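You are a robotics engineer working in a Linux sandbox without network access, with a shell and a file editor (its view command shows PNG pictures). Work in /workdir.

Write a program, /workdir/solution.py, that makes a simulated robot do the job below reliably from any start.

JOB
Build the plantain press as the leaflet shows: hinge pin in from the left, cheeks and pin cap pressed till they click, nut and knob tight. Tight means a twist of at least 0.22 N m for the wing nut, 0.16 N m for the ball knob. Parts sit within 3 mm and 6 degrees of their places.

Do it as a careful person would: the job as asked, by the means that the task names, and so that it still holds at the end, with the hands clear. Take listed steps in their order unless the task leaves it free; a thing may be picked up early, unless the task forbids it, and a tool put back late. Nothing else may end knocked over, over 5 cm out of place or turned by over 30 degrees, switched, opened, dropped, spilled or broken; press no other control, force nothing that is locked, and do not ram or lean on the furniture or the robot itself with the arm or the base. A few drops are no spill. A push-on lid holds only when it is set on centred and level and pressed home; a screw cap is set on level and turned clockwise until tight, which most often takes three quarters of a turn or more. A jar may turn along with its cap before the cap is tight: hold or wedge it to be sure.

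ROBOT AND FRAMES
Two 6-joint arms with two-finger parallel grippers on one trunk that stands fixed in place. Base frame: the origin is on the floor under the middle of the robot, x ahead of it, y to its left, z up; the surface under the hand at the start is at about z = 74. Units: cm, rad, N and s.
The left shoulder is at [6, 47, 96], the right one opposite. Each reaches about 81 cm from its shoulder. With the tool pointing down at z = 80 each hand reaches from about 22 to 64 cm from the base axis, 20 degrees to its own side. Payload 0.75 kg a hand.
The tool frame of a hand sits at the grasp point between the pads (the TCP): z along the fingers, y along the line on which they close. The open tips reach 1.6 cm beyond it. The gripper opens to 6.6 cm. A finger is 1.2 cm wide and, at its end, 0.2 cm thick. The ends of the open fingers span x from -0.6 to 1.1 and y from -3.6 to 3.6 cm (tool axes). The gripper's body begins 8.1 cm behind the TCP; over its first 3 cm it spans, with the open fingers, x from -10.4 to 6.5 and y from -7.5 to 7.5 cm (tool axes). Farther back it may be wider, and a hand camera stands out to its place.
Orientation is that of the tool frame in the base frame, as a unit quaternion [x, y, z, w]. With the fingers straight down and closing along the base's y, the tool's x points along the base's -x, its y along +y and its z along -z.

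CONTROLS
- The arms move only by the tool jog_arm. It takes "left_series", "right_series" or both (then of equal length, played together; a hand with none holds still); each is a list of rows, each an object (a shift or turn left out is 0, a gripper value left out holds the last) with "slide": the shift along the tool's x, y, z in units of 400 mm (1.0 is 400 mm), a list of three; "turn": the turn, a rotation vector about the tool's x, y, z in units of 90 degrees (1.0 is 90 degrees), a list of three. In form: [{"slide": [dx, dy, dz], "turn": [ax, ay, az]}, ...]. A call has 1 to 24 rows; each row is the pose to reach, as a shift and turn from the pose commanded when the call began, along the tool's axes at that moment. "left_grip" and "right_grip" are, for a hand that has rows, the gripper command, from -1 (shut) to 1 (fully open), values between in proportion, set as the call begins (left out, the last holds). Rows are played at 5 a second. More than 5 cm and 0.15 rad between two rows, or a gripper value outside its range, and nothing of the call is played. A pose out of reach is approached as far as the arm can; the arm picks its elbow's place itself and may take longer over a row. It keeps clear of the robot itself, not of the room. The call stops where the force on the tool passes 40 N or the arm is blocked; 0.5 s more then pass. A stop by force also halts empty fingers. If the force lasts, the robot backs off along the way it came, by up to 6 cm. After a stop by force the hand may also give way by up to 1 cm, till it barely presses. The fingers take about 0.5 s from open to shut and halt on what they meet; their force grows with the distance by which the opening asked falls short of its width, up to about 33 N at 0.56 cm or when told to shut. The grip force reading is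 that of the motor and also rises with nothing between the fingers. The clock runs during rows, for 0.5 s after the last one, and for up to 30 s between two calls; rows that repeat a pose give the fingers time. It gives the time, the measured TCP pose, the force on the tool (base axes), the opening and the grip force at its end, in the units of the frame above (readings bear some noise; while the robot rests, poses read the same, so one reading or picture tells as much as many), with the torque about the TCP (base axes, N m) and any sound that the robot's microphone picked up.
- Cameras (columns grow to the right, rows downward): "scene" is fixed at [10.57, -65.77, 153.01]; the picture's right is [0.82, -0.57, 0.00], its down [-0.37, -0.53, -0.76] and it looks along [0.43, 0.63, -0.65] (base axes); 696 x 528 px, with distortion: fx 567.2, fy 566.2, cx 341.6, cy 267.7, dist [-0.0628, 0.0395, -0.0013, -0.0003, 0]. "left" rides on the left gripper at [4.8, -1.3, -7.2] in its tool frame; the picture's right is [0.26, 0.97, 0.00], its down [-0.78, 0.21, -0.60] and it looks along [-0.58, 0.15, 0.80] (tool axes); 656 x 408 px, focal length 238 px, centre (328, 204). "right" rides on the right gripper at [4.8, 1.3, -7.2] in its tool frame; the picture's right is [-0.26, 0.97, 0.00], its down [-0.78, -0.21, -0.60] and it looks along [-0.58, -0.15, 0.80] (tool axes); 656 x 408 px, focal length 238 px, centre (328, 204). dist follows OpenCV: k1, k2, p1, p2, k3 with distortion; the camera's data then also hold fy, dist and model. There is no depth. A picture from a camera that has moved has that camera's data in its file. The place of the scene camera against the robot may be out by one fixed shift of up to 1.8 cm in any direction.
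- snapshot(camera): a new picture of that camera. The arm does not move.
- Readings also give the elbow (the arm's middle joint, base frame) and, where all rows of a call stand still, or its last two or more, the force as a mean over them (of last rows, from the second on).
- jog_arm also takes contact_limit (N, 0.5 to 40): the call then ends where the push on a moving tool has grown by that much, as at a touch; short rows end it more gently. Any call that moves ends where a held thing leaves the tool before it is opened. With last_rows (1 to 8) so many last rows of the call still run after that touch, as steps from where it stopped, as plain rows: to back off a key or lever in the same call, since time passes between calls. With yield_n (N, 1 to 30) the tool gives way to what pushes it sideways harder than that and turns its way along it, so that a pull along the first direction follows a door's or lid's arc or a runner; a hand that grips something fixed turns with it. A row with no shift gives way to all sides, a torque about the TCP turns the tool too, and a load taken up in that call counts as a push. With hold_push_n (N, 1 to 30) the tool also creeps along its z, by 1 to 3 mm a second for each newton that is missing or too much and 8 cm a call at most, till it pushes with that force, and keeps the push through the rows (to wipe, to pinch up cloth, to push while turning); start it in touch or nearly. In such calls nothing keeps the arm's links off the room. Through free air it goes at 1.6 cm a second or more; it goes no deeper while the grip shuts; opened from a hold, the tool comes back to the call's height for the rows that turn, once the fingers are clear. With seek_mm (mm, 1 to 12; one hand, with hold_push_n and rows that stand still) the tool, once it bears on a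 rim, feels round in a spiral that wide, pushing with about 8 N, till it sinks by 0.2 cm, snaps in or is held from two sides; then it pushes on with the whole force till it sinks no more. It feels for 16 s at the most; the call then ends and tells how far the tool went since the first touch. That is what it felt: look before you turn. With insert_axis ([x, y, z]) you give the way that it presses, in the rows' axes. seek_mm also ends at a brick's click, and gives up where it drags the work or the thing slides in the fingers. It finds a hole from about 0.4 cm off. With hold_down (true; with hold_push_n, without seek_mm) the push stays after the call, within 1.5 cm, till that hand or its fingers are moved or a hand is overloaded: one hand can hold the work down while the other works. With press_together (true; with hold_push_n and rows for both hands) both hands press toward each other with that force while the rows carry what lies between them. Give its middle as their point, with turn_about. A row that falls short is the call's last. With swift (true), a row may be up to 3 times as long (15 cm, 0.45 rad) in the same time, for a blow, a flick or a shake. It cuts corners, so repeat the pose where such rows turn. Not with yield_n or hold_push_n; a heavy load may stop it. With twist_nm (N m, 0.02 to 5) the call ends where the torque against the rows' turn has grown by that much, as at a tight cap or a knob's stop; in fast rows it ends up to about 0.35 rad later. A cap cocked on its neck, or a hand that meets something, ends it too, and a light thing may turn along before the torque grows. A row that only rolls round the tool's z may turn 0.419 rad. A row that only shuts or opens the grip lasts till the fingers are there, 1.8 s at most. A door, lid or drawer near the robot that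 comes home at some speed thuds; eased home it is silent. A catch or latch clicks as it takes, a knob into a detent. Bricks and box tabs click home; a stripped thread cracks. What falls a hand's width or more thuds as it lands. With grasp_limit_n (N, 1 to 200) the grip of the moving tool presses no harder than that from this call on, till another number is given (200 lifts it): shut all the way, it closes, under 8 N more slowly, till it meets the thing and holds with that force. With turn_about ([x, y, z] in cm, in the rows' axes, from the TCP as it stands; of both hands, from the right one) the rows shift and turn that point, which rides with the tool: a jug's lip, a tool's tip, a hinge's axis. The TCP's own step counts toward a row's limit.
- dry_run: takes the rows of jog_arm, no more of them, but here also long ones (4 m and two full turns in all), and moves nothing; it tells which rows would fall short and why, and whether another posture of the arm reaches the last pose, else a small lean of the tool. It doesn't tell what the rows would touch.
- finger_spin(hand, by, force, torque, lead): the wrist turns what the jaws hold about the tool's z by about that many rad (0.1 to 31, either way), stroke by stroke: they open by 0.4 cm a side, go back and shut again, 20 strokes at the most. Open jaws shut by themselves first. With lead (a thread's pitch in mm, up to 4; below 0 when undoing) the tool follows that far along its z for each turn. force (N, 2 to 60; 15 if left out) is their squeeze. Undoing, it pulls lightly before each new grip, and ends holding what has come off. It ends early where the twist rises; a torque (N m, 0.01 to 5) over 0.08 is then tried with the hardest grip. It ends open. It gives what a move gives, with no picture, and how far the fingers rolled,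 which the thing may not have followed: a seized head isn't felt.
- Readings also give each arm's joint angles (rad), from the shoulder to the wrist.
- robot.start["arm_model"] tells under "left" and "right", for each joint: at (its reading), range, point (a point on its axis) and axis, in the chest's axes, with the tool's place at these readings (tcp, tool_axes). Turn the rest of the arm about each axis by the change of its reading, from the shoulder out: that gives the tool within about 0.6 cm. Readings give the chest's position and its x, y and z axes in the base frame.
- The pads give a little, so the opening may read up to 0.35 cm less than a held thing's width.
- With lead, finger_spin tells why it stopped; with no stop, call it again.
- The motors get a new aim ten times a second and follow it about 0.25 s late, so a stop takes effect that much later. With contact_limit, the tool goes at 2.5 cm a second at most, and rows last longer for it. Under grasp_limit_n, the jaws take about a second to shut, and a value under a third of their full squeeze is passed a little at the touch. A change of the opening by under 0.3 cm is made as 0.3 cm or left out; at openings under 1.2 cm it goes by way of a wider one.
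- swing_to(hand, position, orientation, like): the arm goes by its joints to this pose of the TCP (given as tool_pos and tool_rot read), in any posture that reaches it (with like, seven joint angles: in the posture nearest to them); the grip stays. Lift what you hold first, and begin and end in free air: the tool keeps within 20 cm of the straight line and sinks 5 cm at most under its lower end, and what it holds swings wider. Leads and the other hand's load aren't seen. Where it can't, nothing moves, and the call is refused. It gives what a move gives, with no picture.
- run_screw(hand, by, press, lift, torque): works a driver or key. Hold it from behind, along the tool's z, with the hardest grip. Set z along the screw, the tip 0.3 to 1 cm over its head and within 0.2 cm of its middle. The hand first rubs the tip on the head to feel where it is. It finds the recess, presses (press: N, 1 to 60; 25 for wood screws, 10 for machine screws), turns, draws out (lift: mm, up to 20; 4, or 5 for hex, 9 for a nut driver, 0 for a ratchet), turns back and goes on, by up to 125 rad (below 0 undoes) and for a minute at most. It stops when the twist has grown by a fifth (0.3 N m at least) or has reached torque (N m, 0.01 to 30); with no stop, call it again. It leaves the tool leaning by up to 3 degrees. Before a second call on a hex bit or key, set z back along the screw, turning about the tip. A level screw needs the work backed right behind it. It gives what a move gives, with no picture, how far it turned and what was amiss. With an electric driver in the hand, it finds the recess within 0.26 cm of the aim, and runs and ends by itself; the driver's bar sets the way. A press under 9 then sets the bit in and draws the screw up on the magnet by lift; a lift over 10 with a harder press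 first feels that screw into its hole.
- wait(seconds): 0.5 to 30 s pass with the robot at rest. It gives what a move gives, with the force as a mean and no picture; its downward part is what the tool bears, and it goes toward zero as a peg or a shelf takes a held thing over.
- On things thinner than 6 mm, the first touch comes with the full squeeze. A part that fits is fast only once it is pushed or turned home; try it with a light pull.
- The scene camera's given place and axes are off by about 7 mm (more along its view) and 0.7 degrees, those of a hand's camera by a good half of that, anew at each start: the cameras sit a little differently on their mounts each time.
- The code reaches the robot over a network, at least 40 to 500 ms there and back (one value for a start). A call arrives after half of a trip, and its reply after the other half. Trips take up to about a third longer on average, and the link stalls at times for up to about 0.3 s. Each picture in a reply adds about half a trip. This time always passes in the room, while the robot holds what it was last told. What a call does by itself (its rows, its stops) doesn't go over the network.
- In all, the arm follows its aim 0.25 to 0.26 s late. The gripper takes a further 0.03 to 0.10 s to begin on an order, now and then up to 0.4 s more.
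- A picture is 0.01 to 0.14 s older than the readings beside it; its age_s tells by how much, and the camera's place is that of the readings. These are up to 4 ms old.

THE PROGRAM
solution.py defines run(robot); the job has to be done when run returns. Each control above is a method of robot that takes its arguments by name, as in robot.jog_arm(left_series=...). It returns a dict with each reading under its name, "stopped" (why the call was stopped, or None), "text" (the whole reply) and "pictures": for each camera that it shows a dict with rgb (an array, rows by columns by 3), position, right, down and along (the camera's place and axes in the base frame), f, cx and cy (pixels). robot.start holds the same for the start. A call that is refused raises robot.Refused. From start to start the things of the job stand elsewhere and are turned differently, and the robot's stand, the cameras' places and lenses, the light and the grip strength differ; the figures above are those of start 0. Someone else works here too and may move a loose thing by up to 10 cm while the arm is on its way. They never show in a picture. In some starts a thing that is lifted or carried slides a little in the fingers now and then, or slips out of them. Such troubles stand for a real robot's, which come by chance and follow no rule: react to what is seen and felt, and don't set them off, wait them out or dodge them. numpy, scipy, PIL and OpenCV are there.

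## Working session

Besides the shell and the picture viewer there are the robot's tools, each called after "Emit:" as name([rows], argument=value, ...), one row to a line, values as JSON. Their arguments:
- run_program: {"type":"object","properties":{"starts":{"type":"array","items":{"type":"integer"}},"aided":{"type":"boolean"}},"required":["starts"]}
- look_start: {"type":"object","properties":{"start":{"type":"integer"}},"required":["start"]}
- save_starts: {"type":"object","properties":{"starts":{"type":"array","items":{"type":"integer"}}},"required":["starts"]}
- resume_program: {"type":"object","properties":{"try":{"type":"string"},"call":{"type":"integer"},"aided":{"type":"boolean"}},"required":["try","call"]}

Start 0 reads:
clock: 0.0
left_tool_pos: [39.01, 25.44, 100.48]
left_tool_rot: [0.001, 1.0, 0.006, -0.009]
left_ft_force: [0.5, 0.3, 0.0]
left_moment: [0.01, 0.02, 0.0]
left_width: 6.6
left_grip_force: 0.1
left_joint angles: [0.578, 0.143, 0.0, 1.574, 0.0, 1.445, 0.576]
left_elbow: [14.49, 41.41, 124.79]
right_tool_pos: [27.79, -7.83, 104.22]
right_tool_rot: [-0.003, 1.0, -0.01, -0.005]
right_ft_force: [0.7, -0.7, -0.7]
right_moment: [0.02, 0.0, -0.03]
right_width: 6.6
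right_grip_force: 0.1
right_joint angles: [1.063, 0.33, 0.0, 1.183, 0.0, 1.651, 1.058]
right_elbow: [13.39, -33.6, 122.5]
chest position: [0.0, -0.01, 96.02]
chest axes: [[1.0, 0.0, 0.0], [0.0, 1.0, 0.0], [0.0, 0.0, 1.0]]
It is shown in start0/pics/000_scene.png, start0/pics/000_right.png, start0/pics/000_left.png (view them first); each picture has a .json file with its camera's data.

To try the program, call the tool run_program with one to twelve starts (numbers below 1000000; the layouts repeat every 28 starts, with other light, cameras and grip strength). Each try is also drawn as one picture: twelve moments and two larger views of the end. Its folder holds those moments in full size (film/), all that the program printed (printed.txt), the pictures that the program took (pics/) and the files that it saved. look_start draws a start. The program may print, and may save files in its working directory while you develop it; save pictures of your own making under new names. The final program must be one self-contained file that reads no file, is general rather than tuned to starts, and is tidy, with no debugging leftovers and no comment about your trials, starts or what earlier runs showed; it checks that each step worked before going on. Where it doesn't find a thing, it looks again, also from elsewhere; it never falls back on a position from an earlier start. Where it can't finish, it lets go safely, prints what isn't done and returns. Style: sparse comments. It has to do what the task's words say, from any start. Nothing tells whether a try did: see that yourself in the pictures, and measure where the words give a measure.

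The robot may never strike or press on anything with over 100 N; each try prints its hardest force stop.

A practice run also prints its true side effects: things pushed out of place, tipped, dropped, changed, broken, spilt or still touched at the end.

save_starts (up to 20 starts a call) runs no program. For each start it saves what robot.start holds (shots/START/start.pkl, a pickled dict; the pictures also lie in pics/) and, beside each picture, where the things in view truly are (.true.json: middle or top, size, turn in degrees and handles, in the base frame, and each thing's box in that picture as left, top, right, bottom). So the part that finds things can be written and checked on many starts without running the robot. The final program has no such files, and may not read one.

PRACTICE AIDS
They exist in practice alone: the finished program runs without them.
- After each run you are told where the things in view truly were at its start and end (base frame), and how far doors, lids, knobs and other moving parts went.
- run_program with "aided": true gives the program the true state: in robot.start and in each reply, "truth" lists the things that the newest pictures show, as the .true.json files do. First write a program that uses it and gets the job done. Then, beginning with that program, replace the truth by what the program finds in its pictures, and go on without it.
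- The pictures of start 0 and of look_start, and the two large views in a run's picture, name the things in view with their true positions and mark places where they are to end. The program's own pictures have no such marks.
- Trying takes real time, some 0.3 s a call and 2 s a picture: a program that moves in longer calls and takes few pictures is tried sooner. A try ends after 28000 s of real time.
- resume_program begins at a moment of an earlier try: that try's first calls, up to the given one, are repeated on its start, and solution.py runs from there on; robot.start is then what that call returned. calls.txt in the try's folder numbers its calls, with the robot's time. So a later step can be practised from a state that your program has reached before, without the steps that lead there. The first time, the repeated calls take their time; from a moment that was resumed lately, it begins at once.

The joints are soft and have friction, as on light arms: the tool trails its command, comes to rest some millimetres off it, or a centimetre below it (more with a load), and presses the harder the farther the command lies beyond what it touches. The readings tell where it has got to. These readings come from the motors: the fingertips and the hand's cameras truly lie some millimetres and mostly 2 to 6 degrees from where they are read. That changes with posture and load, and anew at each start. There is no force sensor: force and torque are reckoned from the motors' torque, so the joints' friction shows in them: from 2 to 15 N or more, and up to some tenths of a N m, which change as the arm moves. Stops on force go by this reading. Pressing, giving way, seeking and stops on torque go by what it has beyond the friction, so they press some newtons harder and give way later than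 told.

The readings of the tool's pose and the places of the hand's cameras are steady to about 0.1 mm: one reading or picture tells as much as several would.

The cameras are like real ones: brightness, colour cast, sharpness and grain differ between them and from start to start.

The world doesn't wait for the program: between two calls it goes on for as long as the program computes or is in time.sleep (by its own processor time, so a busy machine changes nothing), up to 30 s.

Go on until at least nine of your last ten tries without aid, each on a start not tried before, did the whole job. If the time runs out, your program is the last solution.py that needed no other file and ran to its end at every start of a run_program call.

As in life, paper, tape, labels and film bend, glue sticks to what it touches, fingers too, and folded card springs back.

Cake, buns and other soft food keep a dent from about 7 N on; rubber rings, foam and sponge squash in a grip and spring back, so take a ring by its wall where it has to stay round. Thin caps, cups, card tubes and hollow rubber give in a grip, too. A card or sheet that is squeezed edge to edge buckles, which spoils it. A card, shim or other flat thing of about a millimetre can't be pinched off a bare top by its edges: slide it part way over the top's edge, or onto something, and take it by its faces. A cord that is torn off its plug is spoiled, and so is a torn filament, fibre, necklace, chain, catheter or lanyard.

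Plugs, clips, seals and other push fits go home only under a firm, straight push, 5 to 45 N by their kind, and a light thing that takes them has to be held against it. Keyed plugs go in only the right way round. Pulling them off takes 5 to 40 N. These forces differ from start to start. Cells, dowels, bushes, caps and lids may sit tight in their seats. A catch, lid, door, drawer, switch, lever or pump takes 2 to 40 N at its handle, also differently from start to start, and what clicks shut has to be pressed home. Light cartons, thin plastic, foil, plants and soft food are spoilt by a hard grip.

```bash
cd /workdir; ls -laR . | head -50; cat start0/pics/*.json; nproc; free -g; python3 -c "import cv2, numpy, scipy; print(cv2.__version__, numpy.__version__, scipy.__version__)"; python3 --version; pip list 2>/dev/null
```

```text
.:
total 16
drwxr-xr-x  4 agent agent 4096 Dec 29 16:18 .
drwxr-xr-x 22 root  root  4096 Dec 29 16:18 ..
drwxr-xr-x  2 agent agent 4096 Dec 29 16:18 pics
drwxr-xr-x  3 agent agent 4096 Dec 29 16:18 start0

./pics:
total 8
drwxr-xr-x 2 agent agent 4096 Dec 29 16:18 .
drwxr-xr-x 4 agent agent 4096 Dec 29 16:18 ..

./start0:
total 12
drwxr-xr-x 3 agent agent 4096 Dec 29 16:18 .
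drwxr-xr-x 4 agent agent 4096 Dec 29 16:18 ..
drwxr-xr-x 2 agent agent 4096 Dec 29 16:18 pics

./start0/pics:
total 1236
drwxr-xr-x 2 agent agent   4096 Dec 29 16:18 .
drwxr-xr-x 3 agent agent   4096 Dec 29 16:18 ..
-rw-r--r-- 1 agent agent    194 Jan  1  1970 000_left.json
-rw-r--r-- 1 agent agent 406101 Jan  1  1970 000_left.png
-rw-r--r-- 1 agent agent    197 Jan  1  1970 000_right.json
-rw-r--r-- 1 agent agent 299540 Jan  1  1970 000_right.png
-rw-r--r-- 1 agent agent    277 Jan  1  1970 000_scene.json
-rw-r--r-- 1 agent agent 529591 Jan  1  1970 000_scene.png
{"position": [34.3, 24.07, 107.81], "right": [-0.2553, 0.9667, 0.0163], "down": [0.7852, 0.1976, 0.587], "along": [0.5642, 0.1626, -0.8095], "f": 237.6, "cx": 328.0, "cy": 204.0, "age_s": 0.093}{"position": [23.07, -6.38, 111.47], "right": [0.2498, 0.968, -0.0208], "down": [0.7825, -0.1892, 0.5932], "along": [0.5703, -0.1645, -0.8048], "f": 237.6, "cx": 328.0, "cy": 204.0, "age_s": 0.102}{"position": [10.57, -65.77, 153.01], "right": [0.8219, -0.5696, 0.0], "down": [-0.3682, -0.5314, -0.7629], "along": [0.4345, 0.6271, -0.6465], "f": 567.2, "cx": 341.6, "cy": 267.7, "fy": 566.2, "dist": [-0.0628, 0.0395, -0.0013, -0.0003, 0], "model": "radial", "age_s": 0.109}2
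               total        used        free      shared  buff/cache   available
Mem:               3           0           3           0           0           3
Swap:              0           0           0
4.12.0 2.3.5 1.16.1
Python 3.13.15
```

View /workdir/start0/pics/000_scene.png

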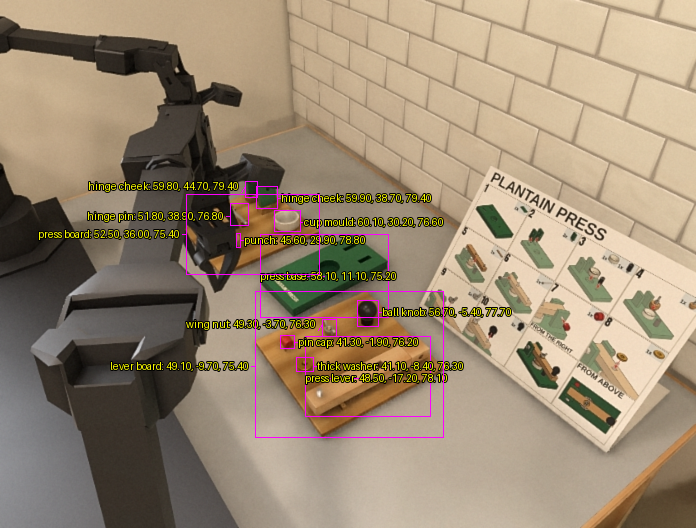

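View /workdir/start0/pics/000_right.png

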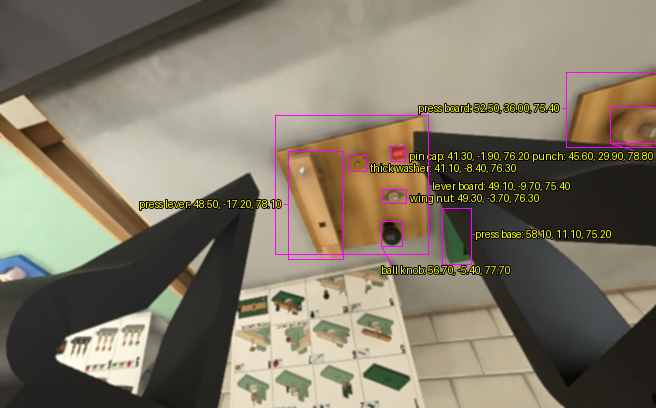

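View /workdir/start0/pics/000_left.png

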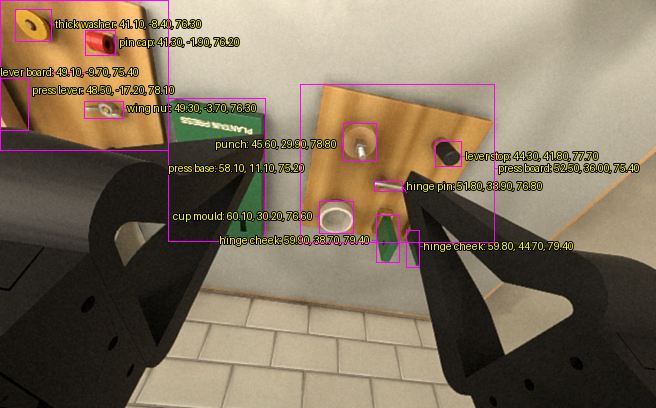

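Emit:
save_starts(starts=[0,1,2,3,4,5,6,7,8,9,10,11,12,13])

```text
shots/0: start.pkl, pics/000_scene.true.json, pics/000_right.true.json, pics/000_left.true.json
shots/1: start.pkl, pics/000_scene.true.json, pics/000_right.true.json, pics/000_left.true.json
shots/2: start.pkl, pics/000_scene.true.json, pics/000_right.true.json, pics/000_left.true.json
shots/3: start.pkl, pics/000_scene.true.json, pics/000_right.true.json, pics/000_left.true.json
shots/4: start.pkl, pics/000_scene.true.json, pics/000_right.true.json, pics/000_left.true.json
shots/5: start.pkl, pics/000_scene.true.json, pics/000_right.true.json, pics/000_left.true.json
shots/6: start.pkl, pics/000_scene.true.json, pics/000_right.true.json, pics/000_left.true.json
shots/7: start.pkl, pics/000_scene.true.json, pics/000_right.true.json, pics/000_left.true.json
shots/8: start.pkl, pics/000_scene.true.json, pics/000_right.true.json, pics/000_left.true.json
shots/9: start.pkl, pics/000_scene.true.json, pics/000_right.true.json, pics/000_left.true.json
shots/10: start.pkl, pics/000_scene.true.json, pics/000_right.true.json, pics/000_left.true.json
shots/11: start.pkl, pics/000_scene.true.json, pics/000_right.true.json, pics/000_left.true.json
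shots/12: start.pkl, pics/000_scene.true.json, pics/000_right.true.json, pics/000_left.true.json
shots/13: start.pkl, pics/000_scene.true.json, pics/000_right.true.json, pics/000_left.true.json
```

```bash
cd /workdir; ls -R shots | head -30; cat shots/0/pics/*scene*.true.json; python3 -c "
import pickle
d=pickle.load(open('shots/0/start.pkl','rb'))
for k,v in d.items():
    if k!='pictures': print(k, v)
print({k:{kk:(vv if kk!='rgb' else vv.shape) for kk,vv in v.items()} for k,v in d['pictures'].items()})
"
```

```text
shots:
0
1
10
11
12
13
2
3
4
5
6
7
8
9

shots/0:
pics
start.pkl

shots/0/pics:
000_left.json
000_left.png
000_left.true.json
000_right.json
000_right.png
000_right.true.json
000_scene.json
000_scene.png
000_scene.true.json
{"time_s": 0.0, "things": [{"name": "press base", "centre": [58.1, 11.1, 75.2], "size": [12.0, 24.0, 2.4], "yaw": -87.0, "tilt": 0, "foot_top_z": [74.0, 76.4], "box": [260, 234, 388, 317]}, {"name": "lever stop", "centre": [44.3, 41.8, 77.7], "size": [2.2, 2.2, 4.7], "yaw": -89.0, "tilt": 0, "foot_top_z": [75.4, 80.1]}, {"name": "cup mould", "centre": [60.1, 30.2, 76.6], "size": [5.8, 5.8, 2.6], "yaw": -89.0, "tilt": 0, "foot_top_z": [75.3, 77.9], "box": [274, 210, 300, 231]}, {"name": "punch", "centre": [45.6, 29.9, 78.8], "size": [4.4, 4.4, 7.3], "yaw": -89.0, "tilt": 0, "foot_top_z": [75.2, 82.5], "box": [236, 233, 240, 247]}, {"name": "press lever", "centre": [48.5, -17.2, 78.1], "size": [3.6, 22.9, 3.8], "yaw": -92.0, "tilt": 0, "foot_top_z": [76.2, 80.0], "box": [305, 336, 430, 416]}, {"name": "hinge pin", "centre": [51.8, 38.9, 76.8], "size": [1.8, 1.8, 9.2], "yaw": 1.0, "tilt": 90, "foot_top_z": [75.8, 77.8], "box": [230, 203, 248, 225]}, {"name": "thick washer", "centre": [41.1, -8.4, 76.3], "size": [2.8, 2.7, 0.5], "yaw": -92.0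, "tilt": 0, "foot_top_z": [76.1, 76.6], "box": [296, 357, 313, 371]}, {"name": "hinge cheek", "centre": [59.8, 44.7, 79.4], "size": [1.4, 4.4, 8.0], "yaw": -89.0, "tilt": 0, "foot_top_z": [75.3, 83.4], "box": [245, 181, 257, 197]}, {"name": "hinge cheek", "centre": [59.9, 38.7, 79.4], "size": [1.4, 4.4, 8.0], "yaw": -89.0, "tilt": 0, "foot_top_z": [75.3, 83.4], "box": [256, 186, 277, 208]}, {"name": "pin cap", "centre": [41.3, -1.9, 76.2], "size": [2.0, 2.0, 1.8], "yaw": -2.0, "tilt": 90, "foot_top_z": [75.2, 77.2], "box": [280, 335, 294, 348]}, {"name": "wing nut", "centre": [49.3, -3.7, 76.3], "size": [4.1, 1.8, 2.1], "yaw": -92.0, "tilt": 0, "foot_top_z": [75.2, 77.3], "box": [322, 319, 336, 336]}, {"name": "ball knob", "centre": [56.7, -5.4, 77.7], "size": [3.7, 3.7, 5.0], "yaw": -92.0, "tilt": 0, "foot_top_z": [75.2, 80.2], "box": [357, 300, 378, 326]}, {"name": "press board", "centre": [52.5, 36.0, 75.4], "size": [24.0, 25.0, 2.9], "yaw": -89.0, "tilt": 0, "foot_top_z": [74.0, 76.9], "box": [186, 194, 319, 274]}, {"name": "lever board", "centre": [49.1, -9.7, 75.4], "size": [24.0, 25.0, 2.9], "yaw": -92.0, "tilt": 0, "foot_top_z": [74.0, 76.9], "box": [255, 291, 443, 437]}]}stopped None
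text clock: 0.0
left_tool_pos: [39.01, 25.44, 100.48]
left_tool_rot: [0.001, 1.0, 0.006, -0.009]
left_ft_force: [0.5, 0.3, 0.0]
left_moment: [0.01, 0.02, 0.0]
left_width: 6.6
left_grip_force: 0.1
left_joint angles: [0.578, 0.143, 0.0, 1.574, 0.0, 1.445, 0.576]
left_elbow: [14.49, 41.41, 124.79]
right_tool_pos: [27.79, -7.83, 104.22]
right_tool_rot: [-0.003, 1.0, -0.01, -0.005]
right_ft_force: [0.7, -0.7, -0.7]
right_moment: [0.02, 0.0, -0.03]
right_width: 6.6
right_grip_force: 0.1
right_joint angles: [1.063, 0.33, 0.0, 1.183, 0.0, 1.651, 1.058]
right_elbow: [13.39, -33.6, 122.5]
chest position: [0.0, -0.01, 96.02]
chest axes: [[1.0, 0.0, 0.0], [0.0, 1.0, 0.0], [0.0, 0.0, 1.0]]
clock 0.0
left_tool_pos [39.01, 25.44, 100.48]
left_tool_rot [0.001, 1.0, 0.006, -0.009]
left_ft_force [0.5, 0.3, 0.0]
left_moment [0.01, 0.02, 0.0]
left_width 6.6
left_grip_force 0.1
left_joint angles [0.578, 0.143, 0.0, 1.574, 0.0, 1.445, 0.576]
left_elbow [14.49, 41.41, 124.79]
right_tool_pos [27.79, -7.83, 104.22]
right_tool_rot [-0.003, 1.0, -0.01, -0.005]
right_ft_force [0.7, -0.7, -0.7]
right_moment [0.02, 0.0, -0.03]
right_width 6.6
right_grip_force 0.1
right_joint angles [1.063, 0.33, 0.0, 1.183, 0.0, 1.651, 1.058]
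right_elbow [13.39, -33.6, 122.5]
chest position [0.0, -0.01, 96.02]
chest axes [[1.0, 0.0, 0.0], [0.0, 1.0, 0.0], [0.0, 0.0, 1.0]]
arm_model {'left': {'at': [0.5784, 0.14382, 0.0, 1.57411, -0.00017, 1.44548, 0.57544], 'range': [[-3.05433, 3.05433], [-1.81514, 1.22173], [0.0, 0.0], [0.03491, 3.10669], [-3.05433, 3.05433], [-1.8326, 2.19911], [-3.05433, 3.05433]], 'point': [[6.0, 47.0, -4.8], [6.0, 47.0, 0.0], [6.0, 47.0, 0.0], [14.53, 41.43, 28.84], [31.1, 30.61, 25.91], [39.38, 25.2, 24.44], [39.19, 25.33, 13.97]], 'axis': [[0.0, 0.0, -1.0], [0.5467, 0.8373, 0.0], [0.0, 0.0, 0.0], [0.5467, 0.8373, 0.0], [-0.8283, 0.5408, 0.1466], [0.5468, 0.8373, 0.0001], [0.0181, -0.012, 0.9998]], 'slides': [False, False, False, False, False, False, False], 'tcp': [39.03, 25.44, 4.47], 'tool_axes': [[-0.9998, 0.0021, 0.0174], [0.0023, 0.9999, 0.0119], [-0.0173, 0.012, -0.9998]]}, 'right': {'at': [1.06343, 0.32917, 0.0, 1.18386, 0.00052, 1.65161, 1.05767], 'range': [[-3.05433, 3.05433], [-1.81514, 1.22173], [0.0, 0.0], [0.03491, 3.10669], [-3.05433, 3.05433], [-1.8326, 2.19911], [-3.05433, 3.05433]], 'point': [[6.0, -47.0, -4.81], [6.0, -47.0, 0.0], [6.0, -47.0, 0.0], [13.45, -33.6, 26.47], [23.15, -16.15, 27.62], [28.0, -7.42, 28.2], [27.88, -7.63, 17.72]], 'axis': [[0.0, 0.0, 1.0], [-0.874, 0.4859, 0.0], [0.0, 0.0, 0.0], [-0.874, 0.4859, 0.0], [0.4851, 0.8726, 0.0577], [-0.874, 0.4859, 0.0005], [-0.0116, -0.0199, -0.9997]], 'slides': [False, False, False, False, False, False, False], 'tcp': [27.78, -7.82, 8.23], 'tool_axes': [[-0.9999, -0.0049, 0.0109], [-0.0051, 0.9998, -0.0199], [-0.0108, -0.0199, -0.9997]]}}
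{'scene': {'position': array([ 10.57, -65.77, 153.01]), 'right': array([ 0.8219, -0.5696,  0.    ]), 'down': array([-0.3682, -0.5314, -0.7629]), 'along': array([ 0.4345,  0.6271, -0.6465]), 'f': 567.2, 'cx': 341.6, 'cy': 267.7, 'fy': 566.2, 'dist': array([-0.0628,  0.0395, -0.0013, -0.0003,  0.    ]), 'model': 'radial', 'age_s': 0.109, 'rgb': (528, 696, 3)}, 'right': {'position': array([ 23.07,  -6.38, 111.47]), 'right': array([ 0.2498,  0.968 , -0.0208]), 'down': array([ 0.7825, -0.1892,  0.5932]), 'along': array([ 0.5703, -0.1645, -0.8048]), 'f': 237.6, 'cx': 328.0, 'cy': 204.0, 'age_s': 0.102, 'rgb': (408, 656, 3)}, 'left': {'position': array([ 34.3 ,  24.07, 107.81]), 'right': array([-0.2553,  0.9667,  0.0163]), 'down': array([0.7852, 0.1976, 0.587 ]), 'along': array([ 0.5642,  0.1626, -0.8095]), 'f': 237.6, 'cx': 328.0, 'cy': 204.0, 'age_s': 0.093, 'rgb': (408, 656, 3)}}
```

Emit:
save_starts(starts=[14,15,16,17,18,19,20,21,22,23,24,25,26,27])

```text
shots/14: start.pkl, pics/000_scene.true.json, pics/000_right.true.json, pics/000_left.true.json
shots/15: start.pkl, pics/000_scene.true.json, pics/000_right.true.json, pics/000_left.true.json
shots/16: start.pkl, pics/000_scene.true.json, pics/000_right.true.json, pics/000_left.true.json
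shots/17: start.pkl, pics/000_scene.true.json, pics/000_right.true.json, pics/000_left.true.json
shots/18: start.pkl, pics/000_scene.true.json, pics/000_right.true.json, pics/000_left.true.json
shots/19: start.pkl, pics/000_scene.true.json, pics/000_right.true.json, pics/000_left.true.json
shots/20: start.pkl, pics/000_scene.true.json, pics/000_right.true.json, pics/000_left.true.json
shots/21: start.pkl, pics/000_scene.true.json, pics/000_right.true.json, pics/000_left.true.json
shots/22: start.pkl, pics/000_scene.true.json, pics/000_right.true.json, pics/000_left.true.json
shots/23: start.pkl, pics/000_scene.true.json, pics/000_right.true.json, pics/000_left.true.json
shots/24: start.pkl, pics/000_scene.true.json, pics/000_right.true.json, pics/000_left.true.json
shots/25: start.pkl, pics/000_scene.true.json, pics/000_right.true.json, pics/000_left.true.json
shots/26: start.pkl, pics/000_scene.true.json, pics/000_right.true.json, pics/000_left.true.json
shots/27: start.pkl, pics/000_scene.true.json, pics/000_right.true.json, pics/000_left.true.json
```

```bash
cd /workdir; mkdir -p v; python3 -c "
import cv2, numpy as np
ims=[cv2.imread(f'shots/{i}/pics/000_scene.png') for i in range(6)]
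print([i.shape for i in ims])
m=np.vstack([np.hstack(ims[0:2]),np.hstack(ims[2:4]),np.hstack(ims[4:6])])
cv2.imwrite('v/m.png',m)
im=ims[0][150:470,410:696]
cv2.imwrite('v/leaf.png',cv2.resize(im,None,fx=4,fy=4,interpolation=cv2.INTER_CUBIC))
"
```

```text
[(528, 696, 3), (528, 696, 3), (528, 696, 3), (528, 696, 3), (528, 696, 3), (528, 696, 3)]
```

View /workdir/v/m.png

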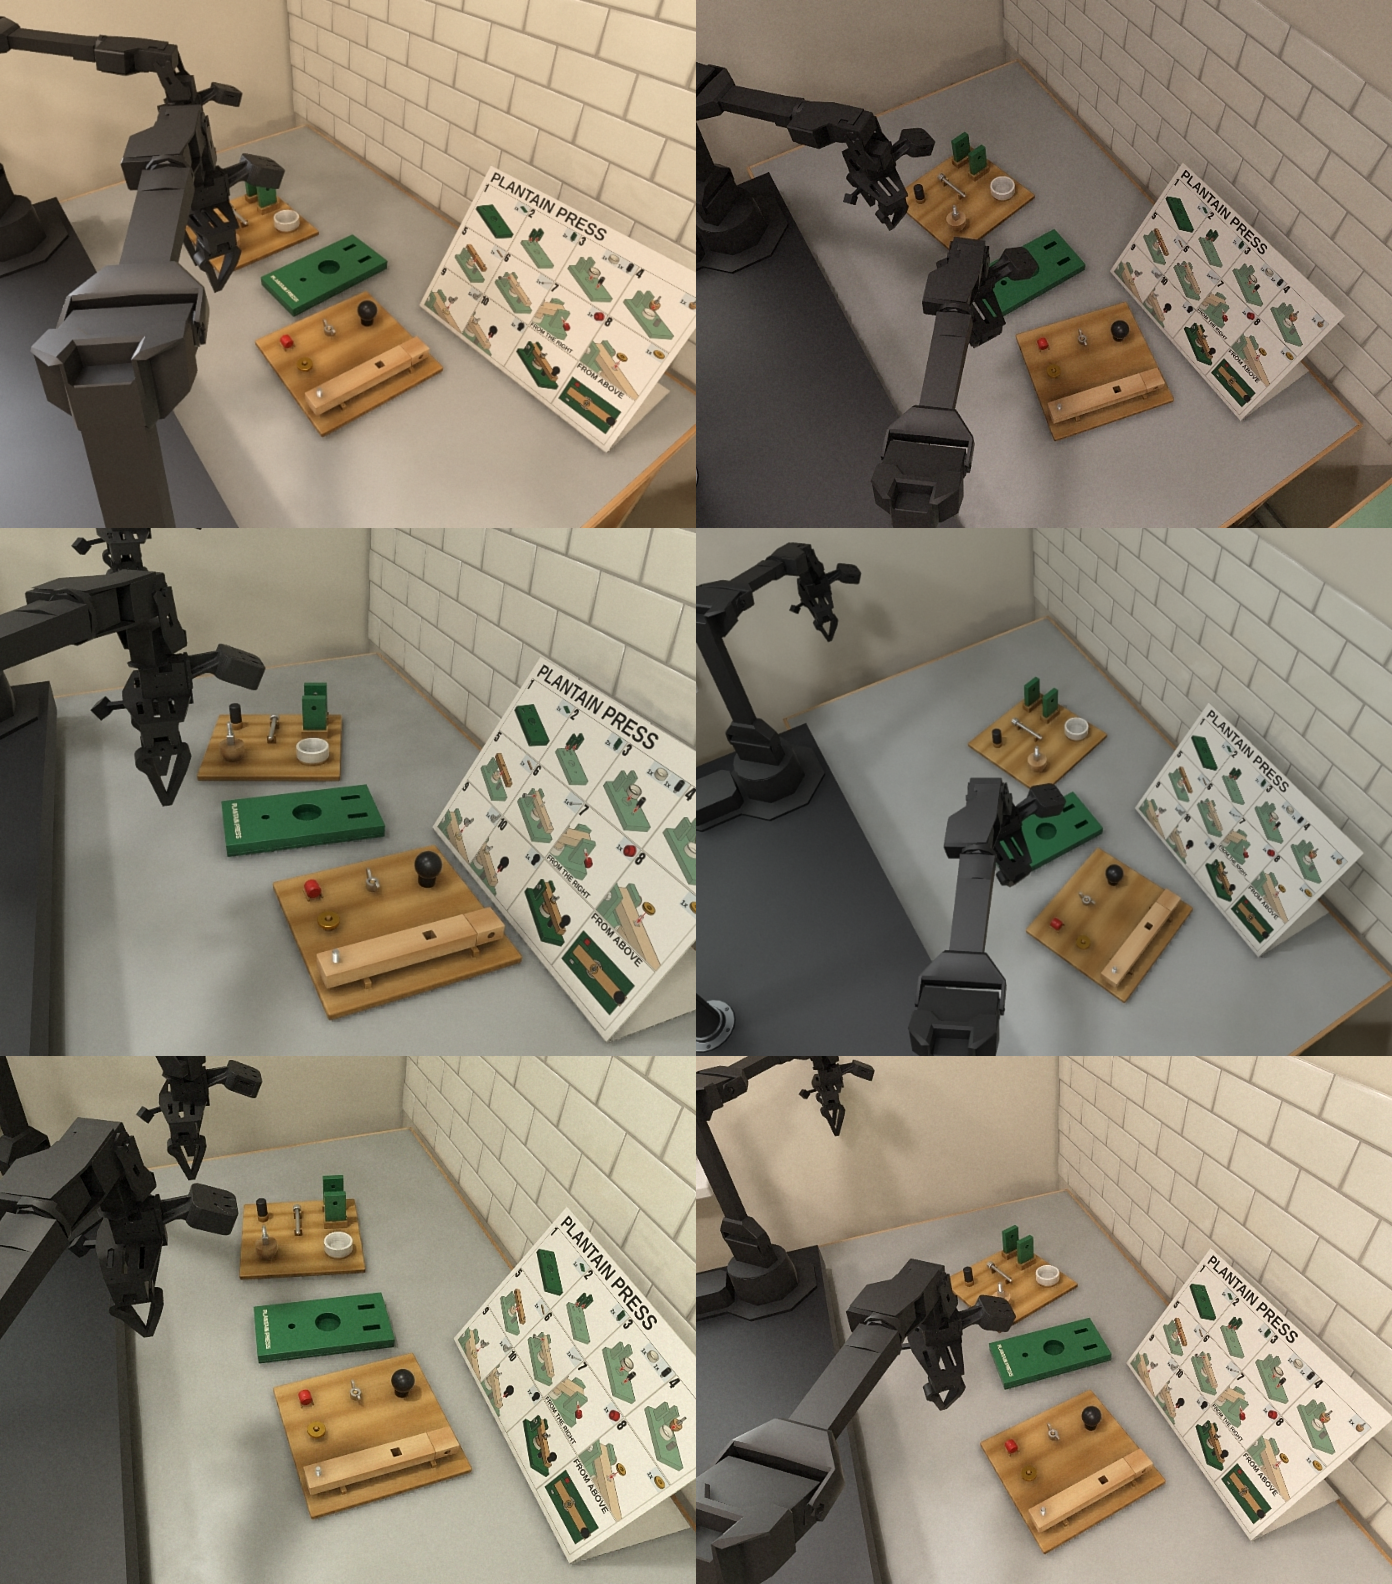

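View /workdir/v/leaf.png

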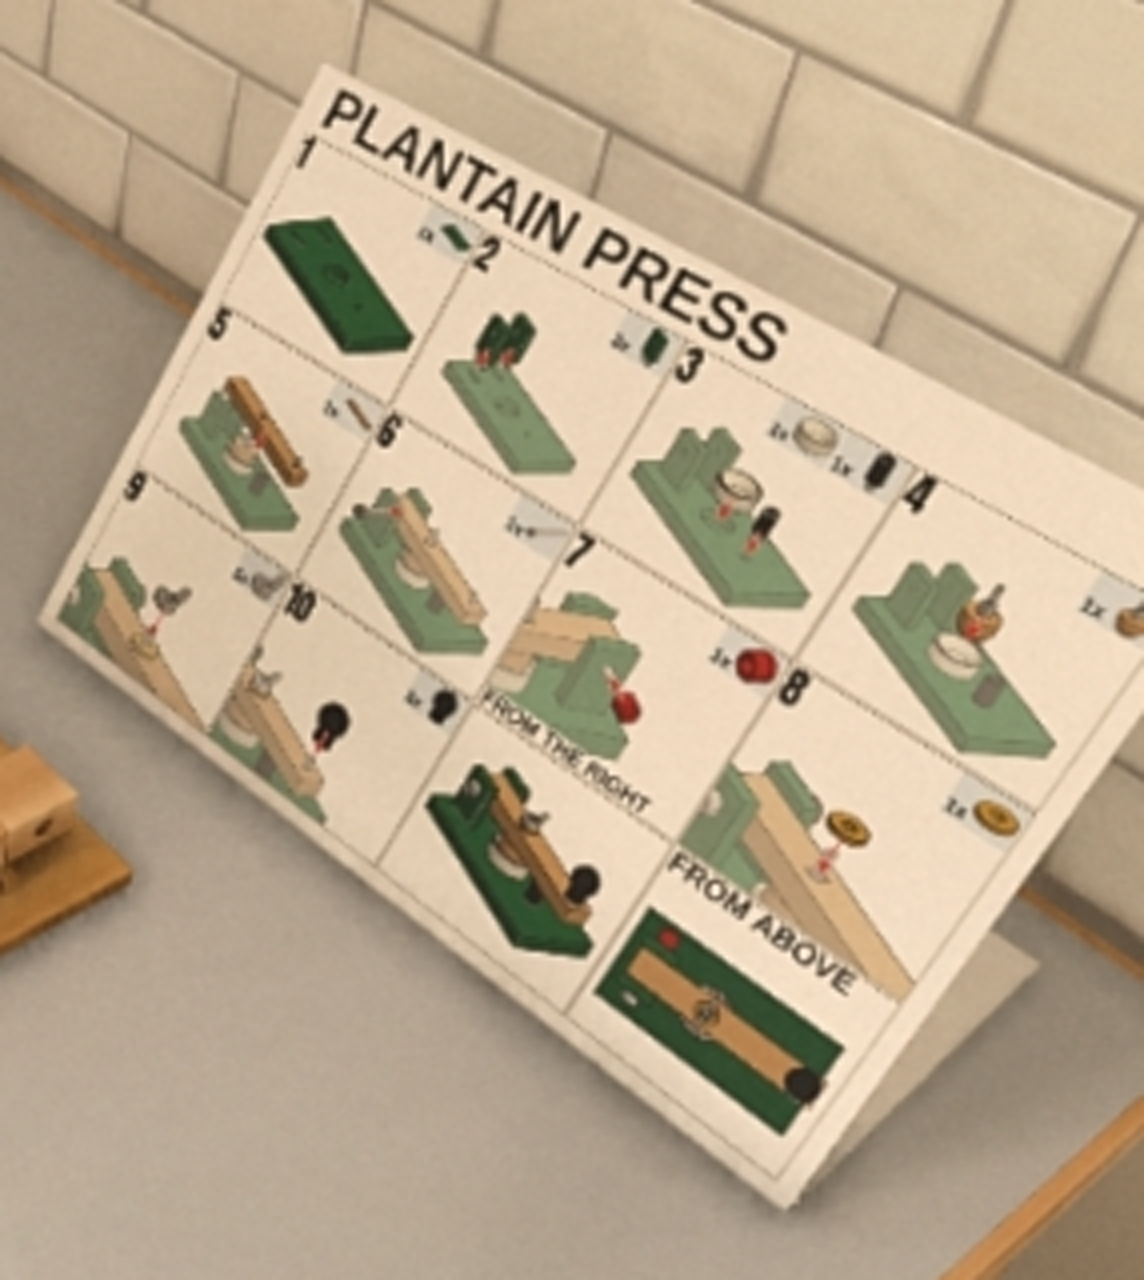

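```bash
cd /workdir; cat > tr.py <<'E'
import json,pickle,numpy as np
def truth(i):
    T={}
    for c in ['scene','left','right']:
        for t in json.load(open(f'shots/{i}/pics/000_{c}.true.json'))['things']:
            k=t['name']
            l=T.setdefault(k,[])
            if not any(np.allclose(u['centre'],t['centre']) for u in l): l.append(t)
    return T
if __name__=='__main__':
    for i in range(28):
        T=truth(i); d=pickle.load(open(f'shots/{i}/start.pkl','rb'))
        print(i,*[(k[:7],T[k][0]['centre'],T[k][0]['yaw']) for k in ['press base','press board','lever board']],d['left_tool_pos'],d['right_tool_pos'],d['chest position'][2])
    for board,names in [('press board',['lever stop','cup mould','punch','hinge pin','hinge cheek']),('lever board',['press lever','thick washer','pin cap','wing nut','ball knob'])]:
        for n in names:
            A=[]
            for i in range(28):
                T=truth(i); b=T[board][0]; a=np.radians(b['yaw']+90); R=np.array([[np.cos(a),-np.sin(a)],[np.sin(a),np.cos(a)]])
                for t in T.get(n,[]):
                    p=R.T@(np.array(t['centre'][:2])-b['centre'][:2])
                    A.append([*p,t['centre'][2]-b['foot_top_z'][0],t['yaw']-b['yaw'],*t['size'],t['foot_top_z'][0]-b['foot_top_z'][0],t['foot_top_z'][1]-b['foot_top_z'][0]])
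            A=np.array(A); 
            if n=='hinge cheek':
                for B in (A[A[:,1]>5],A[A[:,1]<5]): print(n,B.mean(0).round(2),B.std(0).round(2))
            else: print(n,A.mean(0).round(2),A.std(0).round(2))
    print(set(k for i in range(28) for k in truth(i)))
E
python3 tr.py
```

```text
0 ('press b', [58.1, 11.1, 75.2], -87.0) ('press b', [52.5, 36.0, 75.4], -89.0) ('lever b', [49.1, -9.7, 75.4], -92.0) [39.01, 25.44, 100.48] [27.79, -7.83, 104.22] 96.02
1 ('press b', [55.8, 9.7, 75.2], -88.0) ('press b', [55.0, 36.7, 75.4], -77.0) ('lever b', [55.7, -16.6, 75.4], -103.0) [31.13, 16.93, 105.48] [34.14, -8.67, 100.54] 96.01
2 ('press b', [54.3, 10.0, 75.2], -97.0) ('press b', [56.6, 35.6, 75.4], -110.0) ('lever b', [59.0, -14.9, 75.4], -89.0) [34.64, 23.54, 107.73] [34.32, -7.87, 97.45] 95.99Traceback (most recent call last):
  File "/workdir/tr.py", line 13, in <module>
    print(i,*[(k[:7],T[k][0]['centre'],T[k][0]['yaw']) for k in ['press base','press board','lever board']],d['left_tool_pos'],d['right_tool_pos'],d['chest position'][2])
                     ~^^^
KeyError: 'press board'
```

Emit:
look_start(start=2)

```text
clock: 0.0
left_tool_pos: [34.64, 23.54, 107.73]
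left_tool_rot: [0.002, 1.0, 0.008, -0.009]
left_ft_force: [-0.2, 0.3, 0.3]
left_moment: [0.03, 0.01, 0.03]
left_width: 6.61
left_grip_force: 0.1
left_joint angles: [0.686, 0.054, 0.0, 1.449, 0.0, 1.663, 0.682]
left_elbow: [11.8, 42.21, 125.6]
right_tool_pos: [34.32, -7.87, 97.45]
right_tool_rot: [-0.003, 1.0, -0.009, -0.006]
right_ft_force: [-0.2, -0.4, 0.4]
right_moment: [-0.05, 0.02, -0.04]
right_width: 6.61
right_grip_force: 0.1
right_joint angles: [0.944, 0.468, 0.0, 1.192, 0.0, 1.503, 0.937]
right_elbow: [17.09, -31.7, 120.1]
chest position: [0.01, 0.01, 95.99]
chest axes: [[1.0, 0.0, 0.0], [0.0, 1.0, 0.0], [0.0, 0.0, 1.0]]
pictures: runs/003_start2/pics/000_scene.png, runs/003_start2/pics/000_right.png, runs/003_start2/pics/000_left.png
```

```bash
cd /workdir; sed -i "s/for k in \['press base','press board','lever board'\]\]/for k in ['press base','press board','lever board'] if k in T]/; s/T=truth(i); b=T\[board\]\[0\];/T=truth(i)\n                if board not in T: continue\n                b=T[board][0];/" tr.py; python3 tr.py; cat shots/3/pics/000_scene.true.json
```

```text
0 ('press b', [58.1, 11.1, 75.2], -87.0) ('press b', [52.5, 36.0, 75.4], -89.0) ('lever b', [49.1, -9.7, 75.4], -92.0) [39.01, 25.44, 100.48] [27.79, -7.83, 104.22] 96.02
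1 ('press b', [55.8, 9.7, 75.2], -88.0) ('press b', [55.0, 36.7, 75.4], -77.0) ('lever b', [55.7, -16.6, 75.4], -103.0) [31.13, 16.93, 105.48] [34.14, -8.67, 100.54] 96.01
2 ('press b', [54.3, 10.0, 75.2], -97.0) ('press b', [56.6, 35.6, 75.4], -110.0) ('lever b', [59.0, -14.9, 75.4], -89.0) [34.64, 23.54, 107.73] [34.32, -7.87, 97.45] 95.99
3 ('press b', [51.7, 8.9, 75.2], -89.0) ('lever b', [53.1, -15.4, 75.4], -69.0) [30.91, 73.15, 97.07] [33.87, -9.53, 103.21] 96.0
4 ('press b', [52.0, 10.4, 75.2], -97.0) ('press b', [54.4, 37.4, 75.4], -102.0) ('lever b', [53.4, -12.0, 75.4], -89.0) [35.71, 21.69, 106.26] [27.35, -9.39, 107.35] 95.99
5 ('press b', [60.1, 11.0, 75.2], -93.0) ('lever b', [53.2, -15.1, 75.4], -82.0) [29.97, 74.33, 106.76] [34.17, -8.49, 98.85] 96.0
6 ('press b', [55.7, 11.4, 75.2], -96.0) ('press b', [51.0, 34.1, 75.4], -84.0) ('lever b', [50.0, -14.4, 75.4], -80.0) [35.05, 22.78, 100.08] [34.37, -7.65, 98.92] 96.0
7 ('press b', [54.7, 7.5, 75.2], -92.0) ('press b', [58.4, 32.0, 75.4], -74.0) ('lever b', [54.8, -16.8, 75.4], -106.0) [35.13, 22.75, 105.9] [32.73, -13.21, 103.16] 95.99
8 ('press b', [57.8, 11.0, 75.2], -87.0) ('press b', [47.4, 35.4, 75.4], -84.0) ('lever b', [53.7, -11.3, 75.4], -84.0) [37.66, 18.06, 101.03] [34.51, -7.1, 100.47] 96.0
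9 ('press b', [55.2, 8.9, 75.2], -89.0) ('lever b', [51.9, -16.0, 75.4], -117.0) [30.02, 74.15, 103.5] [27.83, -7.76, 107.2] 95.99
10 ('press b', [54.9, 12.4, 75.2], -88.0) ('press b', [52.6, 35.7, 75.4], -81.0) ('lever b', [51.0, -13.3, 75.4], -66.0) [35.32, 22.32, 99.52] [33.15, -12.12, 101.07] 96.0
11 ('press b', [52.1, 11.1, 75.2], -82.0) ('press b', [54.2, 34.7, 75.4], -90.0) ('lever b', [53.9, -10.8, 75.4], -92.0) [34.06, 24.3, 107.22] [34.62, -6.31, 102.1] 96.0
12 ('press b', [52.2, 8.7, 75.2], -98.0) ('press b', [48.8, 35.4, 75.4], -100.0) ('lever b', [56.7, -13.6, 75.4], -88.0) [35.61, 21.95, 102.0] [33.41, -11.12, 99.5] 96.0
13 ('press b', [52.4, 11.5, 75.2], -93.0) ('press b', [48.3, 34.0, 75.4], -81.0) ('lever b', [56.0, -15.1, 75.4], -101.0) [41.37, 29.08, 99.18] [28.0, -6.99, 104.72] 96.01
14 ('press b', [53.7, 12.0, 75.2], -93.0) ('press b', [50.6, 35.8, 75.4], -89.0) ('lever b', [46.8, -13.2, 75.4], -103.0) [30.79, 17.46, 106.83] [34.16, -8.68, 99.82] 95.99
15 ('press b', [56.0, 9.6, 75.2], -96.0) ('press b', [55.4, 36.5, 75.4], -115.0) ('lever b', [50.3, -14.7, 75.4], -107.0) [45.85, 33.97, 98.34] [33.06, -12.28, 104.36] 96.0
16 ('press b', [51.6, 9.9, 75.2], -87.0) ('press b', [53.2, 35.5, 75.4], -74.0) ('lever b', [50.2, -14.7, 75.4], -109.0) [31.27, 16.66, 105.59] [27.37, -9.38, 107.08] 95.98
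17 ('press b', [54.0, 11.7, 75.2], -92.0) ('press b', [59.6, 36.4, 75.4], -74.0) ('lever b', [51.9, -15.7, 75.4], -104.0) [36.0, 21.25, 100.86] [34.33, -7.76, 97.97] 96.02
18 ('press b', [51.4, 9.4, 75.2], -102.0) ('press b', [48.4, 34.5, 75.4], -91.0) ('lever b', [49.2, -14.1, 75.4], -92.0) [36.84, 19.56, 99.47] [34.33, -7.69, 98.51] 95.99
19 ('press b', [52.3, 8.9, 75.2], -88.0) ('press b', [48.3, 33.9, 75.4], -110.0) ('lever b', [46.3, -14.2, 75.4], -82.0) [37.57, 18.11, 97.55] [27.65, -8.3, 107.65] 96.01
20 ('press b', [53.0, 8.6, 75.2], -83.0) ('press b', [53.9, 35.9, 75.4], -69.0) ('lever b', [50.1, -15.7, 75.4], -82.0) [41.78, 27.01, 100.97] [32.84, -12.96, 102.02] 96.01
21 ('press b', [61.2, 11.7, 75.2], -87.0) ('press b', [53.7, 36.7, 75.4], -89.0) ('lever b', [49.3, -10.8, 75.4], -81.0) [44.1, 31.45, 98.35] [27.73, -7.88, 105.7] 96.0
22 ('press b', [58.8, 9.0, 75.2], -87.0) ('press b', [53.9, 34.4, 75.4], -83.0) ('lever b', [52.6, -14.8, 75.4], -95.0) [37.39, 18.54, 100.03] [38.53, -15.76, 95.49] 95.99
23 ('press b', [58.7, 9.8, 75.2], -80.0) ('press b', [49.5, 33.2, 75.4], -83.0) ('lever b', [57.2, -14.1, 75.4], -93.0) [35.78, 21.63, 106.02] [34.46, -7.14, 99.8] 96.0
24 ('press b', [58.6, 8.8, 75.2], -99.0) ('lever b', [53.2, -13.3, 75.4], -90.0) [29.77, 74.43, 105.0] [33.05, -12.35, 105.13] 96.01
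25 ('press b', [58.1, 10.6, 75.2], -93.0) ('press b', [46.8, 33.5, 75.4], -95.0) ('lever b', [47.6, -15.6, 75.4], -105.0) [31.17, 16.72, 107.78] [34.18, -8.61, 100.91] 96.0
26 ('press b', [58.6, 12.1, 75.2], -90.0) ('press b', [47.7, 35.3, 75.4], -86.0) ('lever b', [45.9, -13.6, 75.4], -66.0) [37.15, 25.97, 104.72] [33.51, -10.89, 102.43] 96.0
27 ('press b', [57.3, 8.3, 75.2], -88.0) ('press b', [45.1, 32.9, 75.4], -102.0) ('lever b', [53.1, -16.5, 75.4], -104.0) [31.03, 17.07, 105.08] [33.86, -9.7, 103.46] 96.01
lever stop [-8.    5.99  3.7   0.    2.2   2.2   4.7   1.4   6.1 ] [0.05 0.06 0.   0.   0.   0.   0.   0.   0.  ]
cup mould [ 7.5  -5.99  2.6   0.    5.8   5.8   2.6   1.3   3.9 ] [0.05 0.06 0.   0.   0.   0.   0.   0.   0.  ]
punch [-6.98 -6.01  4.8   0.    4.4   4.4   7.3   1.2   8.5 ] [0.05 0.04 0.   0.   0.   0.   0.   0.   0.  ]
hinge pin [-0.55  2.9   2.8  90.    1.8   1.8   9.2   1.8   3.8 ] [0.04 0.04 0.   0.   0.   0.   0.   0.   0.  ]
hinge cheek [7.48 8.52 5.4  0.   1.4  4.4  8.   1.3  9.4 ] [0.05 0.05 0.   0.   0.   0.   0.   0.   0.  ]
hinge cheek [7.5  2.51 5.4  0.   1.4  4.4  8.   1.3  9.4 ] [0.05 0.05 0.   0.   0.   0.   0.   0.   0.  ]
press lever [-0.34 -7.49  4.1   0.    3.6  22.9   3.8   2.2   6.  ] [0.05 0.04 0.   0.   0.   0.   0.   0.   0.  ]
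thick washer [-8.01  0.99  2.3   0.    2.8   2.7   0.5   2.1   2.6 ] [0.04 0.05 0.   0.   0.   0.   0.   0.   0.  ]
pin cap [-8.03  7.51  2.2  90.39  2.    2.    1.8   1.2   3.2 ] [0.05 0.05 0.   0.49 0.   0.   0.   0.   0.  ]
wing nut [-0.01  6.    2.3   0.    4.1   1.8   2.1   1.2   3.3 ] [0.05 0.04 0.   0.   0.   0.   0.   0.   0.  ]
ball knob [7.5  4.51 3.7  0.   3.7  3.7  5.   1.2  6.2 ] [0.05 0.05 0.   0.   0.   0.   0.   0.   0.  ]
{'hinge pin', 'hinge cheek', 'thick washer', 'cup mould', 'press board', 'lever board', 'press leaflet', 'ball knob', 'press lever', 'lever stop', 'wing nut', 'pin cap', 'press base', 'punch'}
{"time_s": 0.0, "things": [{"name": "press base", "centre": [51.7, 8.9, 75.2], "size": [12.0, 24.0, 2.4], "yaw": -89.0, "tilt": 0, "foot_top_z": [74.0, 76.4], "box": [300, 264, 407, 344]}, {"name": "lever stop", "centre": [56.1, 37.3, 77.7], "size": [2.2, 2.2, 4.7], "yaw": -72.0, "tilt": 0, "foot_top_z": [75.4, 80.1], "box": [295, 201, 305, 217]}, {"name": "cup mould", "centre": [74.5, 30.6, 76.6], "size": [5.8, 5.8, 2.6], "yaw": -72.0, "tilt": 0, "foot_top_z": [75.3, 77.9], "box": [368, 190, 393, 212]}, {"name": "punch", "centre": [60.7, 26.2, 78.8], "size": [4.4, 4.4, 7.3], "yaw": -72.0, "tilt": 0, "foot_top_z": [75.2, 82.5], "box": [332, 218, 351, 244]}, {"name": "press lever", "centre": [55.4, -22.5, 78.1], "size": [3.6, 22.9, 3.8], "yaw": -69.0, "tilt": 0, "foot_top_z": [76.2, 80.0], "box": [404, 360, 485, 460]}, {"name": "hinge pin", "centre": [64.1, 36.6, 76.8], "size": [1.8, 1.8, 9.2], "yaw": 18.0, "tilt": 90, "foot_top_z": [75.8, 77.8], "box": [316, 190, 346, 212]}, {"name": "thick washer", "centre": [45.2, -17.3, 76.3], "size": [2.8, 2.7, 0.5], "yaw": -69.0, "tilt": 0, "foot_top_z": [76.1, 76.6], "box": [380, 407, 394, 421]}, {"name": "hinge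 cheek", "centre": [70.1, 44.4, 79.4], "size": [1.4, 4.4, 8.0], "yaw": -72.0, "tilt": 0, "foot_top_z": [75.3, 83.4], "box": [328, 149, 344, 179]}, {"name": "hinge cheek", "centre": [71.9, 38.7, 79.4], "size": [1.4, 4.4, 8.0], "yaw": -72.0, "tilt": 0, "foot_top_z": [75.3, 83.4], "box": [347, 160, 363, 190]}, {"name": "pin cap", "centre": [42.9, -11.2, 76.2], "size": [2.0, 2.0, 1.8], "yaw": 21.0, "tilt": 90, "foot_top_z": [75.2, 77.2], "box": [354, 390, 367, 402]}, {"name": "wing nut", "centre": [51.0, -9.8, 76.3], "size": [4.1, 1.8, 2.1], "yaw": -69.0, "tilt": 0, "foot_top_z": [75.2, 77.3], "box": [382, 364, 399, 378]}, {"name": "ball knob", "centre": [58.5, -8.5, 77.7], "size": [3.7, 3.7, 5.0], "yaw": -69.0, "tilt": 0, "foot_top_z": [75.2, 80.2], "box": [410, 336, 428, 358]}, {"name": "lever board", "centre": [53.1, -15.4, 75.4], "size": [24.0, 25.0, 2.9], "yaw": -69.0, "tilt": 0, "foot_top_z": [74.0, 76.9], "box": [330, 319, 497, 475]}]}
```

View /workdir/runs/003_start2/pics/000_scene.png

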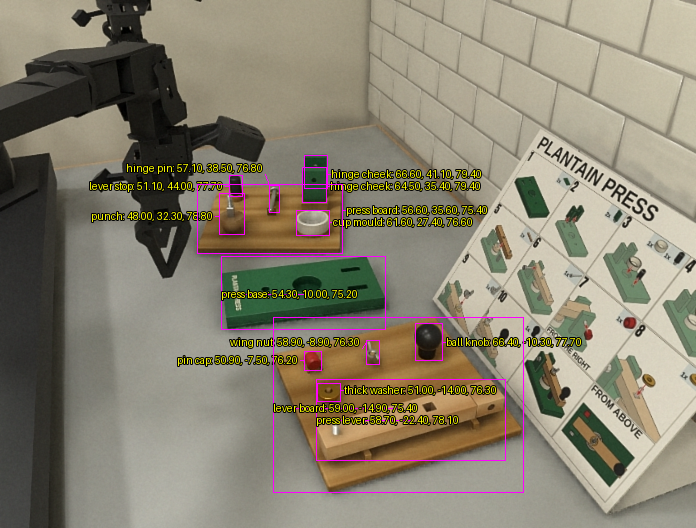

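```bash
cd /workdir; cat > solution.py <<'E'
import numpy as np, time, pickle
from scipy.spatial.transform import Rotation as Rot
def run(robot):
    r=robot.start
    def pose(r,h): return np.array(r[h+'_tool_pos']),Rot.from_quat(r[h+'_tool_rot'])
    def go(h,p,R,**kw):
        nonlocal r
        p0,R0=pose(r,h)
        d=R0.inv().apply(np.array(p)-p0); w=(R0.inv()*R).as_rotvec()
        n=int(max(1,np.ceil(np.linalg.norm(d)/2.5),np.ceil(np.linalg.norm(w)/0.12)))
        n=min(n,22)
        rows=[{'slide':list(d*min(1,(i+1)/n)/40),'turn':list(w*min(1,(i+1)/n)/(np.pi/2))} for i in range(n+2)]
        t=time.time()
        r=robot.jog_arm(**{h+'_series':rows},**kw)
        print('---',h,p,R.as_quat().round(3),time.time()-t,list(r['pictures']))
        print(r['text'])
        return r
    D=Rot.from_quat([0,1,0,0])
    print([m for m in dir(robot) if not m.startswith('_')])
    r=go('left',[50,36,95],D)
    print({k:v for k,v in r.items() if k not in('pictures','text')})
    go('left',[50,36,95],D)
    go('left',[45,36,88],D)
    go('left',[55,36,88],D,left_grip=-1)
    go('left',[50,11,86],D,left_grip=1)
    go('left',[58,11,82],D)
    go('left',[50,36,100],D)
    go('right',[45,-8,90],D)
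    go('right',[45,-8,84],D,right_grip=-1)
    go('right',[55,-12,86],D,right_grip=1)
    t=time.time();r=robot.snapshot(camera='scene');print(time.time()-t,r['text'])
    t=time.time();r=robot.wait(seconds=0.5);print(time.time()-t,r['text'])
    t=time.time();r=robot.dry_run(left_series=[{'slide':[-1,0,0.4]}]);print(time.time()-t,r)
    go('right',[50,-20,100],Rot.from_euler('z',-30,degrees=True)*Rot.from_euler('y',-25,degrees=True)*D)
E
```

```text
(no output)
```

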